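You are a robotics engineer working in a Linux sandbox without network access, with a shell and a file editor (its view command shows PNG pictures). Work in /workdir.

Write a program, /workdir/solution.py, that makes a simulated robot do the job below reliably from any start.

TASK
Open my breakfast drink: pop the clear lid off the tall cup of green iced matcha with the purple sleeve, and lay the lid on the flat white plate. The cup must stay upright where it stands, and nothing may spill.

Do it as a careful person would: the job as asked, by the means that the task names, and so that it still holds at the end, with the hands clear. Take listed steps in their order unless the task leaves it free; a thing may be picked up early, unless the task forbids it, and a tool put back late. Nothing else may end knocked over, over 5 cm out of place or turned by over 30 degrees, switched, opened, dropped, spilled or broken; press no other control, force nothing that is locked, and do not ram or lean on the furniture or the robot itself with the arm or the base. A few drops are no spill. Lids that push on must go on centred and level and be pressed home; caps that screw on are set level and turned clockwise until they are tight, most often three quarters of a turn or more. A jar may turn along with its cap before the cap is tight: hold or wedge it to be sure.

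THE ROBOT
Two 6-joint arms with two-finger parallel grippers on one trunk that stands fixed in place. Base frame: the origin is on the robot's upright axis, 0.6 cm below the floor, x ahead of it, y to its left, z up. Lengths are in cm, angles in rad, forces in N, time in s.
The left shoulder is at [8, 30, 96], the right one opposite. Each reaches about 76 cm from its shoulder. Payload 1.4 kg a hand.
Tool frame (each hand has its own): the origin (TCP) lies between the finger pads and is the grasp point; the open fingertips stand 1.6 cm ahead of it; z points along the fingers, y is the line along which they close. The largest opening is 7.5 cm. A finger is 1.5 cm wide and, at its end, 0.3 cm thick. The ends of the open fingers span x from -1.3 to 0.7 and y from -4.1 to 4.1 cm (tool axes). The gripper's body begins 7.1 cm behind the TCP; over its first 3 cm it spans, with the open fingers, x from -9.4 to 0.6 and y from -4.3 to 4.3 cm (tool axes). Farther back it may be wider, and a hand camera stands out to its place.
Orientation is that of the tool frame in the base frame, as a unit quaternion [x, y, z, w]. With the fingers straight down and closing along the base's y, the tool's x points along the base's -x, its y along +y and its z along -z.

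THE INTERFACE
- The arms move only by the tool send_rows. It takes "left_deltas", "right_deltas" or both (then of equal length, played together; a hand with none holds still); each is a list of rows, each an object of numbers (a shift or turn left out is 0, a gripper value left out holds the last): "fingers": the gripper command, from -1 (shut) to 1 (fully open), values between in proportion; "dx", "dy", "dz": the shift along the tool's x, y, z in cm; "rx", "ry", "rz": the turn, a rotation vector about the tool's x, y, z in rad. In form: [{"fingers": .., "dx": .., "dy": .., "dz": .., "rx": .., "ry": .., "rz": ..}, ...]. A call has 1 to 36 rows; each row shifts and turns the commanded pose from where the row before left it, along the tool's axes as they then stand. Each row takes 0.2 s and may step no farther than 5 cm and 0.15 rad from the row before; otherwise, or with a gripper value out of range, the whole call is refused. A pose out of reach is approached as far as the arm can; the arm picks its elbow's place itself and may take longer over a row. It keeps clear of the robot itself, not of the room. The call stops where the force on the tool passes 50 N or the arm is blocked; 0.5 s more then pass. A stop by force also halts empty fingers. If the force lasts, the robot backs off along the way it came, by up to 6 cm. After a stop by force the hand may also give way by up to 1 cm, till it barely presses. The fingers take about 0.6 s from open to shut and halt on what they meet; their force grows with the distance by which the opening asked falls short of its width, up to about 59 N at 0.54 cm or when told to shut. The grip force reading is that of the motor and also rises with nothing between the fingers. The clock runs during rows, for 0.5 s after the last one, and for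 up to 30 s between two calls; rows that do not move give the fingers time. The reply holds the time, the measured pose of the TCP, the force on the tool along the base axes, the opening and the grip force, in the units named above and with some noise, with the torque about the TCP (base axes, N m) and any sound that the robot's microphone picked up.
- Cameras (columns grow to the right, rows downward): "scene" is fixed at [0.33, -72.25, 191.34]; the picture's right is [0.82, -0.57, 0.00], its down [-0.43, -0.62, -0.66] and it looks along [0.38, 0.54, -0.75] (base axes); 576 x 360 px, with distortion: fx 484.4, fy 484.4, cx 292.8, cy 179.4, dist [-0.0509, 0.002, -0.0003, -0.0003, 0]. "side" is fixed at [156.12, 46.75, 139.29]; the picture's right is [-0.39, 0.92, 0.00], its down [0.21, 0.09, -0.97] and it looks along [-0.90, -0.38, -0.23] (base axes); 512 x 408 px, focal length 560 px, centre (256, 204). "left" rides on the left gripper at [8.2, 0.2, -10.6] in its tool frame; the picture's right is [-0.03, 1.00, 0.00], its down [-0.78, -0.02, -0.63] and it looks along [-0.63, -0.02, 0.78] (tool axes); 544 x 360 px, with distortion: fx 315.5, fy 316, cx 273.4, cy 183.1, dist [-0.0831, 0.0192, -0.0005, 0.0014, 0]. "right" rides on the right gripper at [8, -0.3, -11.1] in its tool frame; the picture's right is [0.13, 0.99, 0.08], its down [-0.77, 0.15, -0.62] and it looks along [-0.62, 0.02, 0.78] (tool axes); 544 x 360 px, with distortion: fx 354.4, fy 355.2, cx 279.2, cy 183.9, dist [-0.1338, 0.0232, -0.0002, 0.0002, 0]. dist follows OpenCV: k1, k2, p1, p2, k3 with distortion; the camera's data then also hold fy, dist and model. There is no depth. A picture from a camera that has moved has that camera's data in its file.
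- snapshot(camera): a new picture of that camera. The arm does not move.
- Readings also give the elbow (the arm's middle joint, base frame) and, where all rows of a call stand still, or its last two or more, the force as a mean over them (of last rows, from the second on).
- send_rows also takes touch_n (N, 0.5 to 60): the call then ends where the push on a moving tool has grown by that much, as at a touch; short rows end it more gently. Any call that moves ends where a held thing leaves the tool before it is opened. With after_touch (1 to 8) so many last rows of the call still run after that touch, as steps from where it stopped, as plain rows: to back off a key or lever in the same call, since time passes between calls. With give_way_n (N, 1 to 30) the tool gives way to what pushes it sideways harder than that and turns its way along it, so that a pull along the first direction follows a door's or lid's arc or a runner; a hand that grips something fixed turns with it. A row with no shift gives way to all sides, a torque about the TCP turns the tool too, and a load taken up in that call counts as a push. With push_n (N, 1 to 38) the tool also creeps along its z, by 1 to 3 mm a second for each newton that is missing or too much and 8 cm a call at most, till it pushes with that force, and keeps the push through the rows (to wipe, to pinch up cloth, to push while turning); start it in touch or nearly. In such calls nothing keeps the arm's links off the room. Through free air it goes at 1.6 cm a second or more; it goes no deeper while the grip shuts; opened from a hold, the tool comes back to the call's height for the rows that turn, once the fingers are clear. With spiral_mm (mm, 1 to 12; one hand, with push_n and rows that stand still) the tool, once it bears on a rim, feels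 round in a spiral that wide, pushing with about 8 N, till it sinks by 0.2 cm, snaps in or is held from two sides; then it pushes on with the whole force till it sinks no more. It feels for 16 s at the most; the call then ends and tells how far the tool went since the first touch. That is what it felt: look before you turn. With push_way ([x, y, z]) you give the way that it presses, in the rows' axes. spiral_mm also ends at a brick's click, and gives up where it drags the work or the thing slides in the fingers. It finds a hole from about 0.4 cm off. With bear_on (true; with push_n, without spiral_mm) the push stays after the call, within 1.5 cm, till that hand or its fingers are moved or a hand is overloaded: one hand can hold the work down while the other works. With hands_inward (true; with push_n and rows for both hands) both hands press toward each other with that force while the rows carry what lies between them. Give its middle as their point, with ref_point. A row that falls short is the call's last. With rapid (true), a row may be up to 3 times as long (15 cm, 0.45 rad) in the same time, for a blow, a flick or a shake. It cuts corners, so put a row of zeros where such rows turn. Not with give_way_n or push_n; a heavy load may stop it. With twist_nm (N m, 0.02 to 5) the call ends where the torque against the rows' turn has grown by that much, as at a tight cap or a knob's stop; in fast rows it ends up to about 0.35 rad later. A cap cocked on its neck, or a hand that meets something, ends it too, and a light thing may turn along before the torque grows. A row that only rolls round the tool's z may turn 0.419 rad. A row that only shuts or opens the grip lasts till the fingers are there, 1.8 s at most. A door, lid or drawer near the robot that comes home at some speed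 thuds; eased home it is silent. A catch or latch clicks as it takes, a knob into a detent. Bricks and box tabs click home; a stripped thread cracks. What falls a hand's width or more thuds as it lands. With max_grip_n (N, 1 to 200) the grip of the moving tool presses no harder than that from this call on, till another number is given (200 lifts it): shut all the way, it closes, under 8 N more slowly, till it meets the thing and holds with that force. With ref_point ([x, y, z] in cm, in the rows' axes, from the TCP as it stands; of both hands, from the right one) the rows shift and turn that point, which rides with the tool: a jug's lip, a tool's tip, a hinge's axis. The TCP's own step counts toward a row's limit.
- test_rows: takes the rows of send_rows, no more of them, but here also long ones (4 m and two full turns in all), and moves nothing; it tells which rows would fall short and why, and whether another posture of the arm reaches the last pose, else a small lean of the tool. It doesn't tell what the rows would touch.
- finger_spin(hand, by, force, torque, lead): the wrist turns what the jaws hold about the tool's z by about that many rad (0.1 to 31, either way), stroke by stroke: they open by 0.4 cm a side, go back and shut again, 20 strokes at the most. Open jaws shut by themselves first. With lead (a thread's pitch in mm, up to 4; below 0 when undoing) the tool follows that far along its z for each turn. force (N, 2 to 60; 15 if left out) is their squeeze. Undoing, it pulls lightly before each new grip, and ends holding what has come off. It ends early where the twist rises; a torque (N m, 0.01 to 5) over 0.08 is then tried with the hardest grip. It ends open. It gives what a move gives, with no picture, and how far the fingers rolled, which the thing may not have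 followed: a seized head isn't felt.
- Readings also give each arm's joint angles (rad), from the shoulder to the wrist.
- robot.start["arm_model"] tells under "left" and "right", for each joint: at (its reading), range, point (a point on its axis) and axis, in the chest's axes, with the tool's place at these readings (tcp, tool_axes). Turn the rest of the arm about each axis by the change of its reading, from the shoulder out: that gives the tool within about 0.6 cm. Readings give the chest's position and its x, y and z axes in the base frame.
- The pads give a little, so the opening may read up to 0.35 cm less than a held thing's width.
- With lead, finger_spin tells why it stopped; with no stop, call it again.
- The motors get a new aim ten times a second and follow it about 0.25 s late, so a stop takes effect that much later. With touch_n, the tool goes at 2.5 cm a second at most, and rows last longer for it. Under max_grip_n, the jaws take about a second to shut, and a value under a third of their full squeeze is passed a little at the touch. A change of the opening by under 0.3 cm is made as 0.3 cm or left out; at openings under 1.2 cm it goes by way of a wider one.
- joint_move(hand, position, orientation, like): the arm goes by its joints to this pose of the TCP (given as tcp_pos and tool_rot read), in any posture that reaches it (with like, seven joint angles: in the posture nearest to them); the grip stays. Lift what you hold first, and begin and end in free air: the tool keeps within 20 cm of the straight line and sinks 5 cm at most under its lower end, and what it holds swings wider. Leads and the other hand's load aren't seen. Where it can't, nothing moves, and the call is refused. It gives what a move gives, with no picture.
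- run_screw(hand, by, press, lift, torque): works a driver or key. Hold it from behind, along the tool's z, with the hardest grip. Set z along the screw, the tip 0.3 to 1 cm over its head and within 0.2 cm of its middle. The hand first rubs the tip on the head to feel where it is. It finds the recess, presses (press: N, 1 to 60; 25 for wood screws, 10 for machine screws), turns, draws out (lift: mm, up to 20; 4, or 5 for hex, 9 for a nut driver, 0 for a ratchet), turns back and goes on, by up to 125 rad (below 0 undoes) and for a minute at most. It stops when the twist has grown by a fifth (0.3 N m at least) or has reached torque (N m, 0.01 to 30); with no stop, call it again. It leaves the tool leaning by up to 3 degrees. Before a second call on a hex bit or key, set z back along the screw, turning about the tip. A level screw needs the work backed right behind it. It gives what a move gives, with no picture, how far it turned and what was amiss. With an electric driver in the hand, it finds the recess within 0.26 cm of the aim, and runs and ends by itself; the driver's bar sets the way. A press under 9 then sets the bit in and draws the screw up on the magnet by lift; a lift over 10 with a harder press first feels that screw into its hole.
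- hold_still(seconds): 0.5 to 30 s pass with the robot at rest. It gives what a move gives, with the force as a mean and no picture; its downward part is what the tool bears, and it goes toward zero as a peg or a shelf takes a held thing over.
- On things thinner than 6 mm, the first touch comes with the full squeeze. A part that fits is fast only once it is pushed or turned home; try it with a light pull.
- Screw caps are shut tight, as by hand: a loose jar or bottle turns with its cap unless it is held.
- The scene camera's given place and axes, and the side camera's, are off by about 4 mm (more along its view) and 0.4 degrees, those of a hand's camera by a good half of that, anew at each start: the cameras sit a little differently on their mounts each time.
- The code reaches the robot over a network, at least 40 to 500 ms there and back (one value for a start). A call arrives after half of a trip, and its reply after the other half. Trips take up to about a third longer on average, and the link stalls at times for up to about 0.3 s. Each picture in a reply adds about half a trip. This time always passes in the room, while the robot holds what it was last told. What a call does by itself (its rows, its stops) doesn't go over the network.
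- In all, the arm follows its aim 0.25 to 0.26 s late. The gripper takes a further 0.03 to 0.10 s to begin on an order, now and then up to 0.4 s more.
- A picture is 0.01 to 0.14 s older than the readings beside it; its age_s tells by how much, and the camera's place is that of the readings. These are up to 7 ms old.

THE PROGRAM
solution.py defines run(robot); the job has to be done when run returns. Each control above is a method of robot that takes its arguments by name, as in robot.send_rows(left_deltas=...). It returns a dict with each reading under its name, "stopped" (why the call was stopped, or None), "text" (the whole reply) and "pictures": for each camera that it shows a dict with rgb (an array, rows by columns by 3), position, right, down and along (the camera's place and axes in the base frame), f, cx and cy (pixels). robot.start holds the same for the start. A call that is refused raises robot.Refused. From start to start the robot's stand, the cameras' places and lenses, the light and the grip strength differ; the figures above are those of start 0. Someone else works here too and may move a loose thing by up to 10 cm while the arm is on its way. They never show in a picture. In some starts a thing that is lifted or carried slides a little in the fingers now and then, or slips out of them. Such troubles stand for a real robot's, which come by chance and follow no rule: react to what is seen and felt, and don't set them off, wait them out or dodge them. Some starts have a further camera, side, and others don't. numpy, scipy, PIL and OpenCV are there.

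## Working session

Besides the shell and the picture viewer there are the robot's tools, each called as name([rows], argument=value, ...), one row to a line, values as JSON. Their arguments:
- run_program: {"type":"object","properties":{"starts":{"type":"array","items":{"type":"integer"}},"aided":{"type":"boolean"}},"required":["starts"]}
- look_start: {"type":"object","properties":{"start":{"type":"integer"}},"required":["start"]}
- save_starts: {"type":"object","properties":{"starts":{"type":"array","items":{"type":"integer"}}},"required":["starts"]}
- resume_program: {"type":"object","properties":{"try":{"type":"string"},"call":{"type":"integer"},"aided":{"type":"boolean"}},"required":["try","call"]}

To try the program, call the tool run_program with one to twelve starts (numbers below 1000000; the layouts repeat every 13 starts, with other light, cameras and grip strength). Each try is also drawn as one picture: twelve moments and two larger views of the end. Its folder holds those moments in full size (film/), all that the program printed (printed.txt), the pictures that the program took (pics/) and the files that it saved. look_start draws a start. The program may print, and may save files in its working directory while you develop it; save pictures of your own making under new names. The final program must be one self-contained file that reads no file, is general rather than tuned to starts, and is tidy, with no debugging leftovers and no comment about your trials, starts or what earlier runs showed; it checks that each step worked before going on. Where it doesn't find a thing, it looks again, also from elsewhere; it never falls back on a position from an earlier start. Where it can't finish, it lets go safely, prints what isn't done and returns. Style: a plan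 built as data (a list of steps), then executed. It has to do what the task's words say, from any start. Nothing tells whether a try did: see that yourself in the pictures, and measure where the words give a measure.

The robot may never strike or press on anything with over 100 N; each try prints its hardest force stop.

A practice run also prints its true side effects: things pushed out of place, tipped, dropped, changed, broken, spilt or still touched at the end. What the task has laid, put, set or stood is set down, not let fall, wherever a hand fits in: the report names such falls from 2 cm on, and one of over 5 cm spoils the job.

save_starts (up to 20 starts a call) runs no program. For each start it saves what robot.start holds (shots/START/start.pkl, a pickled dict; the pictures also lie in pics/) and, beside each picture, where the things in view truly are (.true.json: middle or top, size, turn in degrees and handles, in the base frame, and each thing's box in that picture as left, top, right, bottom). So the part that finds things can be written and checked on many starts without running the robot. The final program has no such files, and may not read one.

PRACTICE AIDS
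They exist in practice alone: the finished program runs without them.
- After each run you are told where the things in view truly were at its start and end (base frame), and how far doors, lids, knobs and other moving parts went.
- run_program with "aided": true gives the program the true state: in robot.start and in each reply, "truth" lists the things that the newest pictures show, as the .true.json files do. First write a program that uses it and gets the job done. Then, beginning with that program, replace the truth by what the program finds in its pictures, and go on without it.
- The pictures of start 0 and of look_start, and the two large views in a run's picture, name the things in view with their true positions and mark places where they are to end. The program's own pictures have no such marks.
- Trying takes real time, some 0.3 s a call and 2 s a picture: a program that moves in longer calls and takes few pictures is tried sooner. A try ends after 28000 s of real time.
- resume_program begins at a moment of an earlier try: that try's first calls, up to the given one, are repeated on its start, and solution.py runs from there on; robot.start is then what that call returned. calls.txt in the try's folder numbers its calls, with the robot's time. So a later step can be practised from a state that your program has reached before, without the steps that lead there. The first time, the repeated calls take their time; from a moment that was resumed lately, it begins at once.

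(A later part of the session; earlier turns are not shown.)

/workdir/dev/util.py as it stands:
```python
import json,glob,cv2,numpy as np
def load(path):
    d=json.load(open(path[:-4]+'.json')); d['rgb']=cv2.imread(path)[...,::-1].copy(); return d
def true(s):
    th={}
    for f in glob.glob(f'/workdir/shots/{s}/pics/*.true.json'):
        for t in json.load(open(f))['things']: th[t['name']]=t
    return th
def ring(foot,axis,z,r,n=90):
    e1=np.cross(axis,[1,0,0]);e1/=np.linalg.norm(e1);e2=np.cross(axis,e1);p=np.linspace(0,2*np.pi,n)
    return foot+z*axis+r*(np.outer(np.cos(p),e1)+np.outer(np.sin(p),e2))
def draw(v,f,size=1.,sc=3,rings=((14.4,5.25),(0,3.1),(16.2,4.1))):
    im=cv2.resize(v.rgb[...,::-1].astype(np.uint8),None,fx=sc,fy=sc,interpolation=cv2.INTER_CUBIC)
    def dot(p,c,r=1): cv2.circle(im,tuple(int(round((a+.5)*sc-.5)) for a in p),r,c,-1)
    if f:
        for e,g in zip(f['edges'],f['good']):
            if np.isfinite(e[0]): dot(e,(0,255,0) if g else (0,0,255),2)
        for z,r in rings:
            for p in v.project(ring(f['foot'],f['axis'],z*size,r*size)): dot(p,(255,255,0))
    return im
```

```bash
cd /workdir; cat src/e_job.py
```

```text
# ---------------------------------------------------------------- the job

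class Job:
    """The steps of the job and what they have found out so far."""

    def __init__(self, robot):
        self.left, self.right = Arm(robot, 'left'), Arm(robot, 'right')
        self.overviews = [View(picture) for camera, picture in robot.start['pictures'].items()
                          if camera not in ('left', 'right')]
        self.size, self.size_doubt = 1., .025
        self.plate = self.peel_yaw = self.hold_yaw = None
        self.at_work = set()  # the arms whose fingers are at a thing
        self.lid_is_off = False

    def raise_arms(self):
        """Lift both hands over the counter, and learn there how their cameras sit."""
        for arm in (self.left, self.right):
            arm.shift(UP * max(0, arm.shoulder[2] + 7 - arm.pose()[0][2]), step=4)
            for yaw, pitch in ((0, .1), (.5, -.2), (0, .6)):
                arm.swing(*arm.raised(yaw, pitch, 0), opening=WIDEST)
                opened = arm.view()
                arm.fingers(0)
                seat = camera_seat(opened, arm.view(), arm.stated_camera_place, arm.camera_axes)
                if seat is not None:
                    arm.camera_place = seat
                    break

    def find_cup(self):
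        for arm in (self.right, self.left):
            arm.swing(*arm.raised(0, .1, 0), opening=0)
        overviews = self.overviews if self.left.cup is None else []
        for view in chain(overviews, self.left.look_around(.05), self.right.look_around(.05)):
            fit = fit_cup(view, self.size)
            if fit and np.linalg.norm(fit.middle - self.left.shoulder) < 95:
                self.left.cup = fit.middle - SLEEVE_MIDDLE * self.size * UP
                return
        raise Trouble('the cup with the purple sleeve is nowhere to be seen')

    def sight_cup(self, arm, yaw, stations):
        """Look at the cup with the wrist in several rolls, to learn its place and size and the joints' offsets."""
        def misses(state):
            offsets, middle, size = state[:6], state[6:9], state[9]
            out = [offsets / JOINT_PLAY, [(size - self.size) / self.size_doubt]]
            for joints, seen_middle, seen_axis in looks:
                place, axes = arm.chain.forward(joints + offsets)[:2]
                out += [(place + axes @ (arm.camera_place + size * seen_middle) - middle) / .25,
                        (axes @ seen_axis)[:2] / .008]
            return np.concatenate(out)

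        looks = []
        for station in stations:
            looks.append(arm.look_at_cup(yaw, *station))
            best = least_squares(misses, np.r_[arm.offsets, arm.cup, self.size])
            arm.offsets, arm.cup = best.x[:6], best.x[6:9] - SLEEVE_MIDDLE * best.x[9] * UP
        note(f'size {best.x[9]:.3f} res {np.abs(best.fun[7:]).max():.1f}')
        if np.abs(best.fun[7:]).max() > 2.5:
            arm.offsets = 0 * arm.offsets
            raise Trouble('the views of the cup do not agree')
        self.size, self.size_doubt = best.x[9], .012

    def sight_from_left(self):
        arm = self.left
        self.sight_cup(arm, bearing(arm.cup - arm.shoulder) - .1, (ROLLED_RIGHT, LEVEL, ROLLED_LEFT))
        self.peel_yaw = bearing(arm.cup - arm.shoulder) - .1
        holds = (facing(arm.cup, 0, 6, self.peel_yaw + apart, HOLD_PITCH, 0) for apart in (1.5, 1.35, 1.2, 1.1))
        self.hold_yaw = bearing(self.right.first_in_reach(holds)[1][:, 2])

    def sight_from_right(self):
        self.right.cup = self.left.cup
        self.sight_cup(self.right, self.hold_yaw - .4, (ROLLED_RIGHT, ROLLED_LEFT, LEVEL))
        note('gap', self.right.cup - self.left.cup)
        if np.linalg.norm(self.right.cup - self.left.cup) > 7:
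            raise Trouble('the cup has moved')

    def look_at_plate(self, plate):
        """The left camera's view of a plate that was seen before, and where it finds the plate, if at all."""
        arm = self.left
        yaw = bearing(plate.centre - arm.shoulder) + .3
        arm.swing(*arm.viewpoint(plate.centre, 38, yaw, .4, QUARTER, spot=(-.4, -.1)), step=2)
        view = arm.view()
        return view, fit_plate(view, plate.centre, 14, plate.radius)

    def find_plate(self):
        arm = self.left
        for view in chain(self.overviews, arm.look_around(.3)):
            guess = fit_plate(view, arm.cup, 55)
            if guess and np.linalg.norm(guess.centre - arm.shoulder) < 80:
                plate = self.look_at_plate(guess)[1]
                if plate:
                    self.plate = plate
                    return
        raise Trouble('the flat white plate is nowhere to be seen')

    def track_cup(self, arm, leeway=2.):
        """Update the cup's place from close by; returns the middle of its rim."""
        view, rise = arm.view(), SLEEVE_MIDDLE * self.size
        for guess in (arm.cup + rise * UP, None):
            fit = fit_cup(view, self.size, guess)
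            if fit and fit.exact:
                before, arm.cup = arm.cup, fit.middle - rise * fit.axis
                if np.linalg.norm(arm.cup - before) > leeway:
                    raise Trouble('the cup has moved')
                return arm.cup + RIM_HEIGHT * self.size * fit.axis
        raise Trouble(f'the {arm.side} hand has lost sight of the cup')

    def hold_cup(self):
        """Grip the cup as low as the camera allows, and so near its middle that it can't be squeezed out."""
        arm, yaw, pitch = self.right, self.hold_yaw, HOLD_PITCH
        height = 2 - (tool_axes(yaw, pitch) @ arm.camera_place)[2]
        arm.swing(*facing(arm.cup, 13, 9, yaw, pitch, 0), opening=WIDEST)
        self.at_work.add(arm)
        for back, level, settle in ((9, 8, 0), (5.5, height, 2), (4.2, height, 2)):
            self.track_cup(arm)
            arm.line(*facing(arm.cup, back, level, yaw, pitch, 0), step=.7, settle=settle)
        radius = FOOT_RADIUS * self.size + TAPER * height
        chord = min(WIDEST - .2, 1.965 * radius)
        back = FINGERTIP[2] + leg(radius, chord / 2)
        for _ in range(4):
            arm.line(*facing(arm.cup, back, height, yaw, pitch, 0), step=.3, settle=1)
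            arm.fingers(chord - .7, max_grip_n=5, strict=False)
            note(f'B{back:.2f} c{chord:.2f} w{arm.width}')
            if chord - .2 <= arm.width <= WIDEST - .1:
                arm.fingers(arm.width - 1.2, max_grip_n=50)
                return
            back += .3 if arm.width > chord else .8 * (leg(radius, chord / 2) - leg(radius, arm.width / 2))
            arm.fingers(WIDEST)
        raise Trouble('the right hand gets no firm hold of the cup')

    def pinch_rim(self):
        """Pinch the lid's narrow flat rim. The jaws' width tells how far up its dome they bite."""
        def before_rim(radius, aside=0.):
            return facing(rim + aside * heading(yaw + QUARTER), radius + FINGERTIP[2], 0, yaw, 0, QUARTER)

        def tips_radius():
            return (rim - arm.pose()[0]) @ heading(yaw) - FINGERTIP[2]

        arm, yaw = self.left, self.peel_yaw
        arm.swing(*arm.viewpoint(arm.cup + RIM_HEIGHT * UP, 30, yaw, .2, QUARTER))
        rim = self.track_cup(arm, leeway=8)
        arm.swing(*before_rim(9.5, aside=2))
        self.at_work.add(arm)
        arm.line(*before_rim(7, aside=1))
        rim = self.track_cup(arm)
        aim, dome_found = DOME_RADIUS * self.size + .3, False
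        arm.line(*before_rim(aim + 1), opening=4, step=.5, settle=2)
        arm.line(*before_rim(aim + .1), step=.3)
        for attempt in range(7):
            for _ in range(8):
                if abs(tips_radius() - aim) > .05:
                    arm.nudge(np.clip(.8 * (tips_radius() - aim), -.25, .25) * heading(yaw))
            reached = tips_radius()
            arm.fingers(0, max_grip_n=45)
            note(f'[{reached:.2f} w{arm.width}]')
            if (.5 if dome_found or attempt > 1 else .66) <= arm.width <= .86:
                return
            dome_found = arm.width > .86
            aim = reached + ((arm.width - .74) / DOME_SLOPE if dome_found else -.12 if arm.width > EMPTY else -.3)
            arm.fingers(3)
        raise Trouble('the left hand gets no firm hold of the rim')

    def cup_hangs_on_lid(self):
        fit, (place, axes) = fit_cup(self.left.view(), self.size), self.left.pose()
        rim = (RIM_HEIGHT - SLEEVE_MIDDLE) * self.size
        return bool(fit) and (place + FINGERTIP[2] * axes[:, 2] - fit.middle) @ fit.axis < rim + 1.5

    def pop_lid(self):
        """Pull the rim up a little harder each time, while the other hand pushes the cup down."""
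        left, right, way = self.left, self.right, heading(self.peel_yaw)
        leads = {left: left.strain(UP, left.cup - 5 * way), right: right.strain(-.8 * UP, right.cup - 3 * way)}
        at_ease, level = {arm: arm.command for arm in leads}, left.pose()[0][2]
        for n in range(30):
            reply = play({arm: arm.rows([arm.command + part * lead for part in (.5, 1)])
                          for arm, lead in leads.items()}, strict=False)
            rise, popped = left.pose()[0][2] - level, bool(re.search('heard:.*pop', reply['text']))
            if popped or rise > 2.5 or reply['stopped'] or left.width < EMPTY:
                break
        self.lid_is_off = popped or (rise > 2.5 and left.width > EMPTY and not self.cup_hangs_on_lid())
        note('pull', n + 1, popped, round(rise, 1), left.width, right.width)
        if not reply['stopped']:
            play({arm: arm.rows(np.linspace(arm.command, at_ease[arm], 9)[1:])
                  for arm in ([right] if self.lid_is_off else leads)}, strict=False)
        if not self.lid_is_off:
            raise Trouble('the lid is still on the cup')

    def feel_lid(self):
        if self.left.width < EMPTY:
            raise Trouble('the lid slipped out of the fingers')

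    def over_plate(self, height, pitch):
        """The pose with the fingertips at `height`, on an arc about where the lid's far edge will rest."""
        back = leg(2 * LID_RADIUS - .3, min(height, 6.5) - 1) - LID_RADIUS + .3
        yaw = bearing(self.plate.centre - self.left.shoulder)
        tips, axes = facing(self.plate.centre, back, height, yaw, pitch, QUARTER)
        return tips - FINGERTIP[2] * axes[:, 2], axes

    def carry_lid(self):
        """Bring the lid over the plate, and see from there that the plate still lies where it was."""
        arm = self.left
        arm.shift(UP * max(0, arm.cup[2] + RIM_HEIGHT + 8 - arm.pose()[0][2]))
        for _ in range(3):
            self.feel_lid()
            plate = self.look_at_plate(self.plate)[1]
            if plate:
                self.plate = plate
            else:
                self.find_plate()
            arm.swing(*self.over_plate(13, .2), step=2)
            plate = fit_plate(arm.view(), self.plate.centre, 14, self.plate.radius)
            if plate and np.linalg.norm(plate.centre - self.plate.centre) < 2:
                break
        self.feel_lid()

    def lay_lid(self):
        """Rest the lid's far edge on the plate, then tip the loosened fingers till the near edge slides off."""
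        arm = self.left
        arm.follow([self.over_plate(*stage) for stage in ((7, .2), (5.5, .24), (4.4, .3))], step=.8)
        arm.fingers(1.5)
        arm.follow([self.over_plate(*stage) for stage in ((3.4, .45), (2.7, .6), (2.5, .8))], step=.2)
        self.let_go(arm)

    def let_go(self, arm):
        """Open a hand and draw it back clear."""
        if arm in self.at_work:
            back = -heading(bearing(arm.pose()[1][:, 2]))
            over_plate = arm is self.left and self.lid_is_off
            arm.fingers(WIDEST if arm is self.right else 1.5 if over_plate else 3, strict=False)
            arm.shift(3 * back + 3 * over_plate * UP, step=.6)
            arm.shift(5 * back + 7 * UP, step=1.5)
            self.at_work.remove(arm)

    def check_cup(self):
        arm = self.right
        arm.fingers(0)
        axis = arm.look_at_cup(self.hold_yaw - .2, *LEVEL)[2]
        if (arm.pose()[1] @ axis)[2] < np.cos(.15):
            raise Trouble('the cup does not stand upright')

    def check_lid(self):
        view, plate = self.look_at_plate(self.plate)
        plate = plate or self.plate
        if not fit_lid(view, plate.centre, plate.radius - LID_RADIUS + .5):
            raise Trouble('the lid is not on the plate')

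    def clear_hands(self):
        """Set down what is carried and take both hands off the things."""
        carrying = self.lid_is_off and self.left in self.at_work and self.left.width > EMPTY
        for action in [self.lay_lid] * bool(carrying) + [partial(self.let_go, arm) for arm in (self.left, self.right)]:
            try:
                action()
            except Trouble as trouble:
                print(f'While letting go: {trouble}.')


Step = namedtuple('Step', 'name action fallback')


def make_plan(job):
    """The steps in order. After trouble in one, the hands let go and the plan goes on from its fallback."""
    return [
        Step('raise the arms', job.raise_arms, 'raise the arms'),
        Step('find the cup', job.find_cup, None),
        Step('sight the cup from the left', job.sight_from_left, 'find the cup'),
        Step('find the plate', job.find_plate, 'find the cup'),
        Step('sight the cup from the right', job.sight_from_right, 'find the cup'),
        Step('hold the cup', job.hold_cup, 'find the cup'),
        Step('pinch the rim', job.pinch_rim, 'find the cup'),
        Step('pop the lid off', job.pop_lid, 'find the cup'),
        Step('carry the lid over the plate', job.carry_lid, 'check the cup'),
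        Step('lay the lid on the plate', job.lay_lid, 'check the cup'),
        Step('let go of the cup', partial(job.let_go, job.right), 'check the cup'),
        Step('check the cup', job.check_cup, None),
        Step('check the lid', job.check_lid, None),
    ]


def execute(plan, job, retries=5):
    names, index = [step.name for step in plan], 0
    while index < len(plan):
        step = plan[index]
        try:
            step.action()
            index += 1
        except Trouble as trouble:
            print(f'Could not {step.name}: {trouble}.')
            job.clear_hands()
            if not (step.fallback and retries):
                print('Not done: ' + ', '.join(names[index:]) + '.')
                return
            index, retries = names.index(step.fallback), retries - 1
    print('Done: the lid lies on the plate and the cup stands upright.')


def run(robot):
    job = Job(robot)
    execute(make_plan(job), job)
```

```bash
cd /workdir; cat src/c_plate.py src/d_arm.py; cat src/mk src/final; ls dev runs | head -150
```

```text
Circle = namedtuple('Circle', 'score centre radius')
CELL = .25
KERNEL = np.mgrid[-52:53, -52:53] * CELL
KERNEL_RADII = np.hypot(*KERNEL) + 1e-6


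def top_view(view, around, reach):
    """The level plane through `around` as the camera sees it: points, log colours, and what is in view."""
    steps = np.arange(-reach, reach, CELL)
    points = around + np.stack([*np.meshgrid(steps, steps), np.zeros((len(steps),) * 2)], -1)
    pixels = view.project(points)
    return points, cv2.GaussianBlur(np.log(view.sample(pixels) + 8), (0, 0), .8), view.inside(pixels)


def ring_mean(image, radius, width=CELL, weights=1):
    ring = np.exp(-((KERNEL_RADII - radius) / width) ** 2)
    return cv2.filter2D(image.astype(np.float32), -1, weights * ring / ring.sum(), borderType=cv2.BORDER_CONSTANT)


def best_circle(scores, radii, points, reach):
    near = np.linalg.norm(points - points.mean((0, 1)), axis=2) < reach
    k, row, column = np.unravel_index(np.argmax(scores * near), np.shape(scores))
    return Circle(scores[k][row, column], points[row, column], radii[k])


def fit_plate(view, around, reach, radius=None):
    """The plain, bright disc of a plate's size that lies within `reach` of `around`, or None."""
    points, colours, seen = top_view(view, around + PLATE_HEIGHT * UP, reach + PLATE_RADII[1])
    slopes = np.gradient(colours.min(2))
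    steep = np.hypot(*slopes)
    plain = (cv2.blur(steep, (5, 5)) < .03) & seen
    radii = radius + CELL * np.arange(-2, 3) if radius else np.arange(PLATE_RADII[0] - 1.5, PLATE_RADII[1], CELL)
    scores = np.array([sum(ring_mean(slope * seen / (steep + .08), r, weights=-way / KERNEL_RADII)
                           for slope, way in zip(slopes, KERNEL))
                       * np.sqrt(np.abs(ring_mean(plain, r - 2.5, 1))) for r in radii])
    if not radius:
        bowls = cv2.dilate(scores[radii < PLATE_RADII[0]].max(0), np.ones((25, 25)))
        scores *= scores > bowls
    plate = best_circle(scores, radii, points - PLATE_HEIGHT * UP, reach)
    #DBG
    return plate if plate.score > (.25 if radius else .35) else None


def fit_lid(view, around, reach):
    """The green seal of a lid that lies within `reach` of `around`, or None."""
    points, colours, seen = top_view(view, around + SEAL_HEIGHT * UP, reach + LID_RADIUS + 2)
    green = colours[..., 1] - colours[..., 2]
    ridge = np.clip((green - cv2.GaussianBlur(green, (0, 0), 3)) / .03, -1, 1) * seen
    radii = LID_RADIUS - CELL * np.arange(4)
    lid = best_circle([ring_mean(ridge, r) for r in radii], radii, points - SEAL_HEIGHT * UP, reach)
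    #DBG
    return lid if lid.score > .4 else None


# ---------------------------------------------------------------- moving

class Chain:
    """Kinematics of one arm in the base frame."""

    def __init__(self, start, side):
        model = start['arm_model'][side]
        chest, origin = np.array(start['chest axes'], float), np.array(start['chest position'], float)
        limits = np.array(model['range'], float)
        self.free = limits[:, 1] > limits[:, 0]
        self.low, self.high = limits[self.free].T
        self.rest = np.array(model['at'])[self.free]
        self.points = np.array(model['point'])[self.free] @ chest + origin
        self.hinges = np.array(model['axis'])[self.free] @ chest
        self.tcp, self.axes = model['tcp'] @ chest + origin, (model['tool_axes'] @ chest).T
        upper_arm, forearm = np.diff(self.points[1:4], axis=0)
        self.low[2] = self.rest[2] - np.arccos(unit(upper_arm) @ unit(forearm)) + .2  # the elbow stays bent

    def forward(self, joints):
        """The tool's place and axes, and each joint's point and axis."""
        turn, shift, points, hinges = np.eye(3), np.zeros(3), [], []
        for point, hinge, angle in zip(self.points, self.hinges, joints - self.rest):
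            points.append(turn @ point + shift)
            hinges.append(turn @ hinge)
            turn = turn @ cv2.Rodrigues(unit(hinge) * angle)[0]
            shift = points[-1] - turn @ point
        return turn @ self.tcp + shift, turn @ self.axes, np.array(points), np.array(hinges)

    def inverse(self, place, axes, joints):
        """Joint angles for a pose, and by how much they miss it."""
        for _ in range(80):
            at, turned, points, hinges = self.forward(joints)
            miss = np.r_[place - at, 20 * turn_between(turned, axes)]
            if np.linalg.norm(miss) < .01:
                break
            slope = np.vstack([np.cross(hinges, at - points).T, 20 * hinges.T])
            step = np.linalg.solve(slope.T @ slope + .5 * np.eye(len(joints)), slope.T @ miss)
            joints = np.clip(joints + step * .3 / max(.3, np.abs(step).max()), self.low, self.high)
        return joints, np.linalg.norm(miss)


class Arm:
    """One soft arm. Its poses are the readings corrected by what its own camera has shown."""

    def __init__(self, robot, side):
        self.robot, self.side = robot, side
        self.chain = Chain(robot.start, side)
        self.shoulder = self.chain.points[0]
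        self.offsets = np.zeros(len(self.chain.rest))
        self.cup = None  # the middle of the cup's foot, as this arm sees it
        self.joints, self.way = self.chain.rest, 0  # `way` is the sense of each joint's last motion
        self.read(robot.start)
        self.command = self.joints
        view = View(robot.start['pictures'][side])
        place, axes = self.pose()
        self.camera_axes = axes.T @ view.axes
        self.camera_place = self.stated_camera_place = (view.place - place) @ axes
        tips = (FINGERTIP * [1, 0, 1] - self.camera_place) @ self.camera_axes
        self.clear_spot = tips[0] / tips[2], (tips[1] / tips[2] - view.lens[1, 2] / view.lens[1, 1]) / 2

    def read(self, reply):
        place, turn, angles, self.width = (
            reply[f'{self.side}_{key}'] for key in ('tcp_pos', 'tool_rot', 'joint angles', 'gripper_width'))
        joints, _ = self.chain.inverse(place, Rotation.from_quat(turn).as_matrix(), np.array(angles)[self.chain.free])
        self.joints, self.way = joints, np.clip(self.way + (joints - self.joints) / .005, -1, 1)

    def pose(self):
        return self.chain.forward(self.joints + self.offsets)[:2]

    def nearest(self, place, axes):
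        """Joint readings for a pose and their miss, sought from the middle of the wrist's roll."""
        joints, miss = self.chain.inverse(place, axes, np.r_[self.joints[:-1], 0])
        return joints - self.offsets, miss

    def reaches(self, place, axes):
        joints, miss = self.nearest(place, axes)
        return miss < .1 and np.minimum(joints - self.chain.low, self.chain.high - joints).min() > .05

    def solve(self, place, axes):
        joints, miss = self.nearest(place, axes)
        if miss > 1:
            raise Trouble(f'the {self.side} arm cannot reach')
        return joints

    def rows(self, path, opening=None):
        """The rows that take the command along a path of joint angles."""
        rows = []
        for joints in path:
            (here, axes), (there, turned) = (self.chain.forward(q)[:2] for q in (self.command, joints))
            values = np.r_[(there - here) @ axes, turn_between(axes, turned) @ axes]
            rows.append(dict(zip(('dx', 'dy', 'dz', 'rx', 'ry', 'rz'), values.tolist())))
            if opening is not None:
                rows[-1]['fingers'] = float(opening / 3.75 - 1)
            self.command = joints
        return rows

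    def send(self, path, opening=None, **options):
        for first in range(0, len(path), 36):
            play({self: self.rows(path[first:first + 36], opening)}, **options)

    def fingers(self, opening, **options):
        self.send([self.command], opening, **options)

    def swing(self, place, axes, opening=None, step=3.):
        """Go to a pose in free air by the shortest way of the joints."""
        goal = self.solve(place, axes)
        poses = [self.chain.forward(q) for q in np.linspace(self.command, goal, 11)]
        pace = max(max(np.linalg.norm(b[0] - a[0]) / step, np.linalg.norm(turn_between(a[1], b[1])) / .13)
                   for a, b in zip(poses, poses[1:]))
        self.send(np.linspace(self.command, goal, int(10 * pace) + 2)[1:], opening)

    def follow(self, poses, opening=None, step=1.):
        """Go straight from pose to pose; returns the joint angles of the last."""
        path = []
        for (here, turned), (place, axes) in zip([self.pose(), *poses], poses):
            turn = turn_between(turned, axes)
            count = int(max(np.linalg.norm(place - here) / step, np.linalg.norm(turn) / .1)) + 1
            path += [self.solve(here + (place - here) * part, Rotation.from_rotvec(turn * part).as_matrix() @ turned)
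                     for part in np.arange(1, count + 1) / count]
        lead = self.command - self.joints + JOINT_DRAG * (np.tanh((path[-1] - self.joints) / .01) - self.way)
        self.send([joints + lead for joints in path], opening)
        return path[-1]

    def line(self, place, axes, settle=0, **options):
        """Go straight to a pose, then make up for sag and friction `settle` times at most."""
        goal = self.follow([(place, axes)], **options)
        for _ in range(settle):
            if np.linalg.norm(place - self.pose()[0]) > .1:
                self.send([self.command + np.clip(.8 * (goal - self.joints), -.02, .02)])

    def shift(self, by, **options):
        place, axes = self.pose()
        self.line(place + by, axes, **options)

    def nudge(self, by):
        """Move the command by a little, wherever the hand is stuck."""
        place, axes = self.pose()
        self.send([self.command + self.solve(place + by, axes) - self.joints])

    def strain(self, force, point):
        """How far the command must lead the soft joints for the hand to push with `force` at `point`."""
        _, _, points, hinges = self.chain.forward(self.joints + self.offsets)
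        return np.cross(hinges, point - points) @ force / JOINT_STIFFNESS

    def view(self):
        view = snapshot(self.robot, self.side)
        axes = view.axes @ self.camera_axes.T
        self.joints, _ = self.chain.inverse(view.place - axes @ self.stated_camera_place, axes, self.joints)
        place, axes = self.pose()
        view.place, view.axes = place + axes @ self.camera_place, axes @ self.camera_axes
        return view

    def raised(self, yaw, pitch, roll):
        """A pose high over the counter; yaw and roll count outward, so they mirror for the two arms."""
        outward = np.sign(self.shoulder[1])
        place = np.r_[self.shoulder[:2], RAISED] + 34 * heading(outward * (yaw + .07))
        return place, tool_axes(outward * yaw, pitch, outward * roll)

    def first_in_reach(self, poses):
        for pose in poses:
            if self.reaches(*pose):
                return pose
        raise Trouble(f'the {self.side} arm cannot reach')

    def viewpoint(self, target, distance, yaw, pitch, roll, spot=None):
        """A pose in reach, near the one asked for, whose camera shows `target` at `spot` or beyond the fingers."""
        ray = self.camera_axes @ unit([*(spot or self.clear_spot), 1])
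        direct = bearing(target - self.shoulder)
        options = [(tool_axes(way, pitch - flatter, roll), distance + farther)
                   for farther in (0, 4, 8, 12) for flatter in (0, .1, .2) for way in (yaw, direct)]
        return self.first_in_reach((target - axes @ (far * ray + self.camera_place), axes) for axes, far in options)

    def look_around(self, pitch):
        """Views over the whole counter, from high above it."""
        for yaw in (0, -.3, -.6, .3, .6, .9):
            self.swing(*self.raised(yaw, pitch, QUARTER))
            yield self.view()
        self.swing(*self.raised(0, pitch, QUARTER))

    def look_at_cup(self, yaw, height, distance, pitch, roll):
        """The joint angles, and the sleeve's middle and axis as the camera sees them, in the tool's axes."""
        for farther, aside in ((0, 0), (10, .15), (-2, -.15)):
            self.swing(*self.viewpoint(self.cup + height * UP, distance + farther, yaw + aside, pitch, roll))
            view, axes = self.view(), self.pose()[1]
            fit = fit_cup(view)
            if fit:
                self.cup = fit.middle - SLEEVE_MIDDLE * UP
                if fit.exact:
                    return self.joints, (fit.middle - view.place) @ axes, fit.axis @ axes
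        raise Trouble(f'the {self.side} hand gets no clear view of the cup')


def snapshot(robot, camera):
    return View(robot.snapshot(camera=camera)['pictures'][camera])


def play(moves, strict=True, **options):
    """Play the rows of one arm or of both. If `strict`, a call that falls short is trouble."""
    robot = next(iter(moves)).robot
    try:
        reply = robot.send_rows(**{f'{arm.side}_deltas': rows for arm, rows in moves.items()}, **options)
    except robot.Refused as refusal:
        raise Trouble(f'the robot refused a move ({refusal})') from None
    fault = reply['stopped'] or ('out of reach' in reply['text'] and 'a pose was out of reach')
    for arm in moves:
        arm.read(reply)
        if fault:
            arm.command = arm.joints
    if fault and strict:
        raise Trouble(fault)
    return reply


def facing(base, back, height, yaw, pitch, roll):
    """The pose that points at the upright line through `base` from `back` before it."""
    return base + UP * height - back * heading(yaw), tool_axes(yaw, pitch, roll)


#!/bin/sh
# mk "job files" [run dirs with state.pkl]
cd /workdir/src; cat a_head.py b_vision.py c_*.py d_arm.py $1 z_debug.py > ../solution.py; shift
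python3 -c "
import sys,base64
if sys.argv[1:]: print('STATES =',[base64.b64encode(open('/workdir/runs/'+f+'/state.pkl','rb').read()) for f in sys.argv[1:]])" "$@" >> ../solution.py
python3 -m py_compile ../solution.py
#!/bin/sh
cd /workdir/src; cat a_head.py b_vision.py c_plate.py d_arm.py e_job.py | grep -vE '^\s*(#DBG|note\()' | sed 's/for n in range(30)/for _ in range(30)/' > ../solution.py; python3 -m py_compile ../solution.py; python3 -m pyflakes ../solution.py 2>/dev/null; wc ../solution.py; awk 'length>120' ../solution.py
dev:
arm.py
arm2.py
e1.py
e2.py
e3.py
lib.py
rl.py
sheet.py
t1.py
t10.py
t11.py
t12.py
t13.py
t14.py
t15.py
t16.py
t17.py
t18.py
t19.py
t2.py
t20.py
t3.py
t30.py
t31.py
t32.py
t33.py
t34.py
t35.py
t36.py
t37.py
t4.py
t5.py
t6.py
t7.py
t8.py
t9.py
util.py
views_fit.pkl
vis.py
zoom.py

runs:
002_start13
003_start13
004_start13
005_start13
006_start13
006_start2
006_start4
006_start7
006_start8
006_start9
007_start13
008_start13
009_start13
009_start2
010_start13
011_start13
012_start13
013_start13
013_start2
013_start7
014_start2
015_start2
016_start2
017_start2
017_start4
017_start7
017_start9
018_start0
018_start1
018_start3
018_start5
018_start7
018_start8
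019_start1
019_start7
019_start8
020_start0
020_start1
020_start5
020_start7
020_start8
021_start100
021_start101
021_start102
021_start103
021_start104
021_start105
021_start106
021_start107
021_start108
021_start109
021_start110
021_start111
022_start101
022_start106
022_start109
023_start2001
023_start2002
023_start2003
023_start2004
023_start2005
023_start2006
023_start2007
023_start2008
023_start2009
023_start2010
023_start2011
023_start2012
```

```bash
cd /workdir; cat dev/rl.py dev/t35.py dev/t31.py dev/t37.py src/z_debug.py; ls runs/023_start2008 runs/023_start2008/pics | head -120; cat runs/023_start2008/printed.txt
```

```text
import sys,os,glob,pickle; sys.path[:0]=['/workdir/dev']
from util import load,true,ring
for f in ('a_head','b_vision','c_plate','d_arm'): exec(open(f'/workdir/src/{f}.py').read().replace('#DBG','globals()["LOC"]=dict(locals())'))
np.set_printoptions(precision=2,suppress=True,linewidth=200)
def pics(run):
    run=glob.glob(f'/workdir/runs/{run}')[0]
    fs=[f for f in sorted(glob.glob(run+'/pics/*.png')) if not os.path.basename(f).startswith('000')]
    E=[e for e in pickle.load(open(run+'/log.pkl','rb')) if e['kind']=='pic']
    for e,f in zip(E,fs[len(fs)-len(E):]):
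        v=View(load(f)); v.place,v.axes=e['place'],e['axes']; e['view']=v; e['file']=f; e['T']={t['name']:t for t in e['truth'] or []}
    return E
def show(v,sc=2,gamma=.6): return cv2.resize((255*(v.rgb[...,::-1]/255)**gamma).astype(np.uint8),None,fx=sc,fy=sc,interpolation=cv2.INTER_CUBIC)
def dots(im,px,c,sc=2,r=1):
    for p in px:
        if np.isfinite(p).all(): cv2.circle(im,tuple(int(round((a+.5)*sc-.5)) for a in np.clip(p,-999,9999)),r,c,-1)
exec(open('/workdir/dev/rl.py').read())
ims=[]
for a in sys.argv[1:]:
    run,ii=a.split(':'); E=pics(run)
    for i in map(int,ii.split(',')):
        e=E[i]; LOC={}; f=fit_cup(e['view']); print(run,i,e['where'],f and f.exact,LOC.get('seen'),len(LOC.get('corners',[])))
        im=show(e['view'],1)
        if LOC: dots(im,LOC['edges'],(0,0,255),1);dots(im,LOC['corners'],(0,255,0),1)
        ims.append(cv2.resize(im,(400,265)))
while len(ims)%4: ims.append(ims[0]*0)
cv2.imwrite('v/a.png',np.vstack([np.hstack(ims[i:i+4]) for i in range(0,len(ims),4)]))
exec(open('/workdir/dev/rl.py').read())
ims=[]
where,cols,sc=sys.argv[1],int(sys.argv[2]),float(sys.argv[3])
for run in sys.argv[4:]:
    for i,e in enumerate(pics(run)):
        if any(w in e['where'] for w in where.split(',')):
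            im=cv2.resize(e['view'].rgb[...,::-1].astype(np.uint8),(int(544*sc),int(360*sc)),interpolation=cv2.INTER_AREA)
            cv2.putText(im,f"{run}:{i}",(2,12),0,.45,(0,255,255));ims.append(im)
while len(ims)%cols: ims.append(ims[0]*0)
cv2.imwrite('/workdir/v/a.png',np.vstack([np.hstack(ims[i:i+cols]) for i in range(0,len(ims),cols)]))
import pickle,sys,numpy as np
for run in sys.argv[1:]:
    L=pickle.load(open(f'/workdir/runs/{run}/log.pkl','rb')); out=[];last=None
    for e in L:
        if e['kind']=='move' and e['where'].startswith(('hold','pinch','pop','carry')):
            r=e['r'];w=r['right_gripper_width']
            if w<7.4 and (last is None or abs(w-last)>.025): out.append(f"{r['time']:.0f}{e['where'][:3]} {w}/{r['right_grip_force']:.0f} l{r['left_gripper_width']:.1f}");last=w
    print(run,' | '.join(out))
    print('   ',[ (e['where'][:3],[t['centre'][:2] for t in e['truth'] if t['name'].startswith('iced')]) for e in L if e['kind']=='pic' and e['where'].startswith(('hold','pinch','carry'))][2:6])


# ---- debug
import pickle, sys
np.set_printoptions(precision=2, suppress=True, linewidth=200)
LOG = []
_out = open('dbg.txt', 'w')
def dbg(*a): print(*a, file=_out, flush=True)
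TRUE = {}
def _note(r):
    T = {t['name']: t for t in r.get('truth', [])}; TRUE.update(T)
    return ' '.join(f"{n}{T[k]['centre']}t{T[k]['tilt']}" for n, k in (('cup', 'iced matcha cup'), ('lid', 'sip lid'), ('pl', 'side plate')) if k in T).replace(', ', ',')
def _where():
    f = sys._getframe(); names = []
    while f:
        if type(f.f_locals.get('self')).__name__ == 'Job' or f.f_code.co_name == 'run': names.append(f.f_code.co_name)
        f = f.f_back
    return '/'.join(n for n in names[::-1] if n != 'run')
def _dump(): pickle.dump(LOG, open('log.pkl', 'wb'))
_read = Arm.read
def _r(self, reply):
    _read(self, reply)
    if not hasattr(self, 'command'): _note(reply); return
    p, R = self.pose(); cp = self.chain.forward(self.command + self.offsets)[0]
    ex = [l for l in reply['text'].split('\n') if not l.startswith(('left_', 'right_', 'time', 'chest')) and 'joints allow' not in l]
    dbg(f"{reply['time']:.1f} {self.side[0]} {_where()} p{p} e{p - cp} pit{-np.degrees(np.arcsin(np.clip(R[2, 2], -1, 1))):.0f} F{np.round(reply[self.side + '_ft_force'])} w{self.width} g{reply[self.side + '_grip_force']}", ex or '')
    LOG.append(dict(kind='move', side=self.side, where=_where(), q=self.joints, cq=self.command, r={k: v for k, v in reply.items() if k != 'pictures'}))
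Arm.read = _r
def snapshot(robot, camera):
    r = robot.snapshot(camera=camera); v = View(r['pictures'][camera]); v.cam = camera
    dbg('  pic', sum(e['kind'] == 'pic' for e in LOG), camera, _where(), _note(r))
    LOG.append(dict(kind='pic', cam=camera, where=_where(), truth=r.get('truth'), place=v.place, axes=v.axes)); _dump()
    return v
_view = Arm.view
def _v(self):
    v = _view(self); LOG[-1].update(place=v.place, axes=v.axes, q=self.joints, offs=self.offsets, cup=self.cup,plate=JOB[0].plate and tuple(JOB[0].plate), cp=self.camera_place, ca=self.camera_axes, width=self.width); _dump()
    return v
Arm.view = _v
_fit = fit_cup
def fit_cup(view, *a, **k):
    f = _fit(view, *a, **k)
    dbg('     cup', f and f"{f.middle - SLEEVE_MIDDLE * UP} lean{np.degrees(f.axis[:2]).round(1)} {f.exact}")
    return f
def note(*a): print(*a, end='; '); dbg('NOTE', *a)
JOB = []
_init = Job.__init__
def _i(self, robot): _init(self, robot); JOB.append(self)
Job.__init__ = _i
_bc = best_circle
def best_circle(*a):
    c = _bc(*a); n = sys._getframe(1).f_code.co_name; dbg('    ', n, c); print(f'{n[4]}{c.score:.2f}', end=' '); return c
def save(j):
    def arm(a): return {**{k: v for k, v in a.__dict__.items() if k != 'robot'}, 'chain': a.chain.__dict__}
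    pickle.dump(({k: arm(v) if isinstance(v, Arm) else v for k, v in j.__dict__.items() if k != 'robot'}, TRUE), open('state.pkl', 'wb'))
def restore(robot):
    import base64
    best = None
    for s in STATES:
        d, T = pickle.loads(base64.b64decode(s)); j = Job.__new__(Job); j.__dict__.update(d, robot=robot)
        for n in ('left', 'right'):
            a = Arm.__new__(Arm); a.__dict__.update(d[n], robot=robot); a.chain = Chain.__new__(Chain); a.chain.__dict__.update(d[n]['chain']); setattr(j, n, a)
        e = sum(np.linalg.norm(a.chain.forward(a.joints)[0] - robot.start[a.side + '_tcp_pos']) for a in (j.left, j.right))
        if best is None or e < best[0]: best = e, j, T
    TRUE.update(best[2]); return best[1]
runs/023_start2008:
calls.txt
film
film.png
pics
printed.txt
solution.py

runs/023_start2008/pics:
000_left.json
000_left.png
000_right.json
000_right.png
000_scene.json
000_scene.png
000_side.json
000_side.png
003_left.json
003_left.png
006_left.json
006_left.png
010_right.json
010_right.png
012_right.json
012_right.png
017_left.json
017_left.png
019_left.json
019_left.png
022_left.json
022_left.png
025_left.json
025_left.png
027_right.json
027_right.png
030_right.json
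030_right.png
032_right.json
032_right.png
035_right.json
035_right.png
040_left.json
040_left.png
043_left.json
043_left.png
046_left.json
046_left.png
048_left.json
048_left.png
051_left.json
051_left.png
054_left.json
054_left.png
056_right.json
056_right.png
059_right.json
059_right.png
061_right.json
061_right.png
064_right.json
064_right.png
066_right.json
066_right.png
068_right.json
068_right.png
074_left.json
074_left.png
076_left.json
076_left.png
079_left.json
079_left.png
082_left.json
082_left.png
085_left.json
085_left.png
087_left.json
087_left.png
090_right.json
090_right.png
092_right.json
092_right.png
094_right.json
094_right.png
097_right.json
097_right.png
099_right.json
099_right.png
101_right.json
101_right.png
106_left.json
106_left.png
109_left.json
109_left.png
111_left.json
111_left.png
114_left.json
114_left.png
116_left.json
116_left.png
118_left.json
118_left.png
121_right.json
121_right.png
124_right.json
124_right.png
126_right.json
126_right.png
128_right.json
128_right.png
133_left.json
133_left.png
135_left.json
135_left.png
138_left.json
138_left.png
140_left.json
140_left.png
142_left.json
142_left.png
145_left.json
Could not sight the cup from the right: the right hand gets no clear view of the cup.
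Could not sight the cup from the right: the right hand gets no clear view of the cup.
Could not sight the cup from the right: the right hand gets no clear view of the cup.
Could not sight the cup from the right: the right hand gets no clear view of the cup.
Could not sight the cup from the right: the right hand gets no clear view of the cup.
Could not sight the cup from the right: the right hand gets no clear view of the cup.
Not done: sight the cup from the right, hold the cup, pinch the rim, pop the lid off, carry the lid over the plate, lay the lid on the plate, let go of the cup, check the cup, check the lid.
```

```bash
cd /workdir; ls runs/023_start2011 runs/023_start2011/film; cat runs/023_start2011/calls.txt | cut -c1-220 | tail -60
```

```text
runs/023_start2011:
calls.txt
film
film.png
pics
printed.txt
solution.py

runs/023_start2011/film:
00_0s.png
01_12s.png
02_26s.png
03_47s.png
04_58s.png
05_70s.png
06_90s.png
07_103s.png
08_115s.png
09_131s.png
10_146s.png
11_162s.png
33 63.5 s send_rows
34 64.0 s snapshot
35 65.8 s send_rows
36 67.1 s send_rows
37 68.3 s send_rows
38 70.4 s send_rows
39 71.8 s send_rows
40 73.6 s send_rows
41 75.0 s send_rows
42 77.8 s send_rows
43 78.2 s snapshot
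44 80.3 s send_rows
45 81.9 s send_rows
46 82.3 s snapshot
47 84.3 s send_rows
48 85.5 s send_rows
49 86.6 s send_rows
50 88.5 s send_rows
51 89.7 s send_rows
52 90.8 s send_rows
53 92.0 s send_rows
54 93.2 s send_rows
55 95.5 s send_rows
56 96.9 s send_rows
57 98.1 s send_rows
58 99.2 s send_rows
59 100.5 s send_rows
60 102.7 s send_rows
61 104.1 s send_rows
62 105.3 s send_rows
63 108.2 s send_rows
64 109.5 s send_rows
65 110.9 s send_rows
66 112.3 s send_rows
67 113.7 s send_rows
68 115.0 s send_rows
69 116.6 s send_rows
70 118.0 s send_rows
71 119.6 s send_rows
72 121.0 s send_rows
73 123.6 s send_rows
74 124.8 s send_rows
75 130.5 s send_rows
76 131.0 s snapshot
77 134.0 s send_rows
78 134.5 s snapshot
79 138.1 s send_rows
80 139.5 s send_rows
81 142.3 s send_rows
82 143.4 s send_rows
83 146.1 s send_rows
84 148.3 s send_rows
85 149.5 s send_rows
86 151.7 s send_rows
87 153.9 s send_rows
88 155.7 s send_rows
89 157.5 s send_rows
90 158.1 s snapshot
91 160.6 s send_rows
92 161.1 s snapshot
```

```bash
cd /workdir/src; ./mk e_job.py
```

```text
(no output)
```

run_program(starts=[2008,2011], aided=true)

```text
start 2008: the program ran to its end; ended at 324 s after 150 calls; force stops 0; side effects: none; picture: runs/024_start2008/film.png
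truly, at the start (base frame, cm): iced matcha cup middle [60.0, -8.0, 98.8], turned 95.0 degrees; fork middle [46.8, -22.0, 72.7], turned -175.0 degrees; fork middle [46.5, -18.1, 72.7], turned -175.0 degrees; fork middle [46.1, -14.1, 72.7], turned -175.0 degrees; spoon middle [45.5, -6.2, 72.4], turned -175.0 degrees; cutlery tray middle [45.6, -8.2, 72.8], turned 95.0 degrees; cutlery drawer middle [48.0, -4.5, 74.0], slid to 6.33 (shut 0.0, open 38.0); spoon middle [45.0, -0.8, 72.4], turned -175.0 degrees; cereal bowl middle [56.6, -51.8, 94.9], turned 113.0 degrees; spoon middle [44.6, 4.6, 72.4], turned -175.0 degrees; towel drawer middle [49.6, 52.8, 74.0], slid to 0.0 (shut 0.0, open 38.0); sip lid middle [60.0, -8.0, 106.6], turned 95.0 degrees; side plate middle [50.9, 16.3, 92.3], turned 95.0 degrees; chia pudding cup middle [71.6, -32.1, 95.0], turned 110.0 degrees; white rose middle [68.1, 42.5, 93.0], turned 107.0 degrees; pudding lid middle [71.6, -32.1, 98.6], turned 110.0 degrees
truly, at the end (base frame, cm): iced matcha cup middle [60.0, -8.0, 98.8], turned 95.0 degrees; sip lid middle [60.0, -8.0, 106.6], turned 95.0 degrees; side plate middle [50.9, 16.3, 92.3], turned 95.0 degrees; pudding lid middle [71.6, -32.1, 98.6], turned 110.0 degrees; paper straw middle [72.1, 4.3, 91.6], turned -155.0 degrees; chia pudding cup middle [71.6, -32.1, 95.0], turned 110.0 degrees; cutlery drawer middle [48.0, -4.5, 74.0], slid to 6.33 (shut 0.0, open 38.0); cutlery tray middle [45.6, -8.2, 72.8], turned 95.0 degrees; spoon middle [45.5, -6.2, 72.4], turned -175.0 degrees; spoon middle [45.0, -0.8, 72.4], turned -175.0 degrees; white rose middle [70.6, 35.6, 94.3], turned 85.0 degrees; spoon middle [44.6, 4.6, 72.4], turned -175.0 degrees; glass vase middle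 [86.4, -12.1, 104.1], turned 65.0 degrees; clear flower sleeve middle [76.6, 37.7, 93.7], its own corners [[83.0, 25.5, 92.6], [88.1, 51.0, 95.6], [62.8, 48.9, 95.2], [72.2, 24.6, 92.7]], 88% lying open; cereal bowl middle [56.6, -51.8, 94.9], turned 113.0 degrees; white rose middle [74.3, 35.5, 94.2], turned 150.0 degrees
truly, parts that move: cutlery drawer slides from 0 (shut) to 380 (open) mm: 63.3 at the start, 63.3 to 63.3 on the way, 63.3 at the end; towel drawer slides from 0 (shut) to 380 (open) mm: 0 at the start, 0 to 0 on the way, 0 at the end
size 0.997 res 0.4; p0.60 p0.70 Could not sight the cup from the right: the right hand gets no clear view of the cup.
size 0.996 res 0.3; p0.59 p0.70 Could not sight the cup from the right: the right hand gets no clear view of the cup.
size 0.995 res 0.3; p0.60 p0.71 Could not sight the cup from the right: the right hand gets no clear view of the cup.
size 0.994 res 0.5; p0.60 p0.71 Could not sight the cup from the right: the right hand gets no clear view of the cup.
size 0.992 res 0.7; p0.59 p0.71 Could not sight the cup from the right: the right hand gets no clear view of the cup.
size 0.992 res 0.7; p0.60 p0.71 Could not sight the cup from the right: the right hand gets no clear view of the cup.
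Not done: sight the cup from the right, hold the cup, pinch the rim, pop the lid off, carry the lid over the plate, lay the lid on the plate, let go of the cup, check the cup, check the lid.

start 2011: the program ran to its end; ended at 154 s after 88 calls; force stops 0; side effects: drink was pushed out of place; something was spilt; picture: runs/024_start2011/film.png
truly, at the start (base frame, cm): iced matcha cup middle [62.1, -0.2, 101.1], turned 96.0 degrees; side plate middle [52.1, 24.5, 94.4], turned 96.0 degrees; spoon middle [45.8, 11.8, 73.9], turned -174.0 degrees; spoon middle [46.4, 6.4, 73.9], turned -174.0 degrees; cereal bowl middle [64.2, -48.1, 96.6], turned 74.0 degrees; cutlery drawer middle [49.5, 3.0, 75.5], slid to 6.71 (shut 0.0, open 39.0); spoon middle [47.0, 1.1, 73.9], turned -174.0 degrees; sip lid middle [62.2, -0.2, 109.1], turned 96.0 degrees
truly, at the end (base frame, cm): iced matcha cup middle [61.5, 4.2, 101.1], turned -70.0 degrees; sip lid middle [52.1, 24.6, 94.9], turned 124.0 degrees; side plate middle [52.1, 24.5, 94.4], turned 96.0 degrees; pudding lid middle [74.8, -24.6, 100.8], turned 111.0 degrees; chia pudding cup middle [74.8, -24.6, 97.1], turned 111.0 degrees; glass vase middle [83.7, -8.7, 104.9], turned 43.0 degrees; fork middle [48.3, -10.6, 74.0], turned -173.0 degrees; fork middle [48.7, -14.4, 74.0], turned -173.0 degrees; fork middle [47.9, -6.7, 74.0], turned -173.0 degrees; cutlery drawer middle [49.5, 3.0, 75.5], slid to 6.71 (shut 0.0, open 39.0); cutlery tray middle [47.2, -0.8, 74.3], turned 96.0 degrees; cereal bowl middle [64.2, -48.1, 96.6], turned 74.0 degrees; white rose middle [71.8, 45.0, 96.0], turned 73.0 degrees; teaspoon middle [91.7, -18.9, 94.1], turned -164.0 degrees; spoon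 middle [45.8, 11.8, 73.9], turned -174.0 degrees; paper straw middle [77.5, 20.0, 93.6], turned 177.0 degrees
truly, parts that move: cutlery drawer slides from 0 (shut) to 390 (open) mm: 67.1 at the start, 67.1 to 67.1 on the way, 67.1 at the end
size 1.025 res 1.3; p0.74 p0.70 size 1.023 res 0.5; gap [ 0.33 -0.22  0.11]; B2.59 c7.30 w7.21; [5.26 w0.65]; [5.17 w0.65]; [5.04 w0.65]; pull 9 True 10.5 0.65 6.73; p0.71 p0.39 p0.70 l0.85 Done: the lid lies on the plate and the cup stands upright.
```

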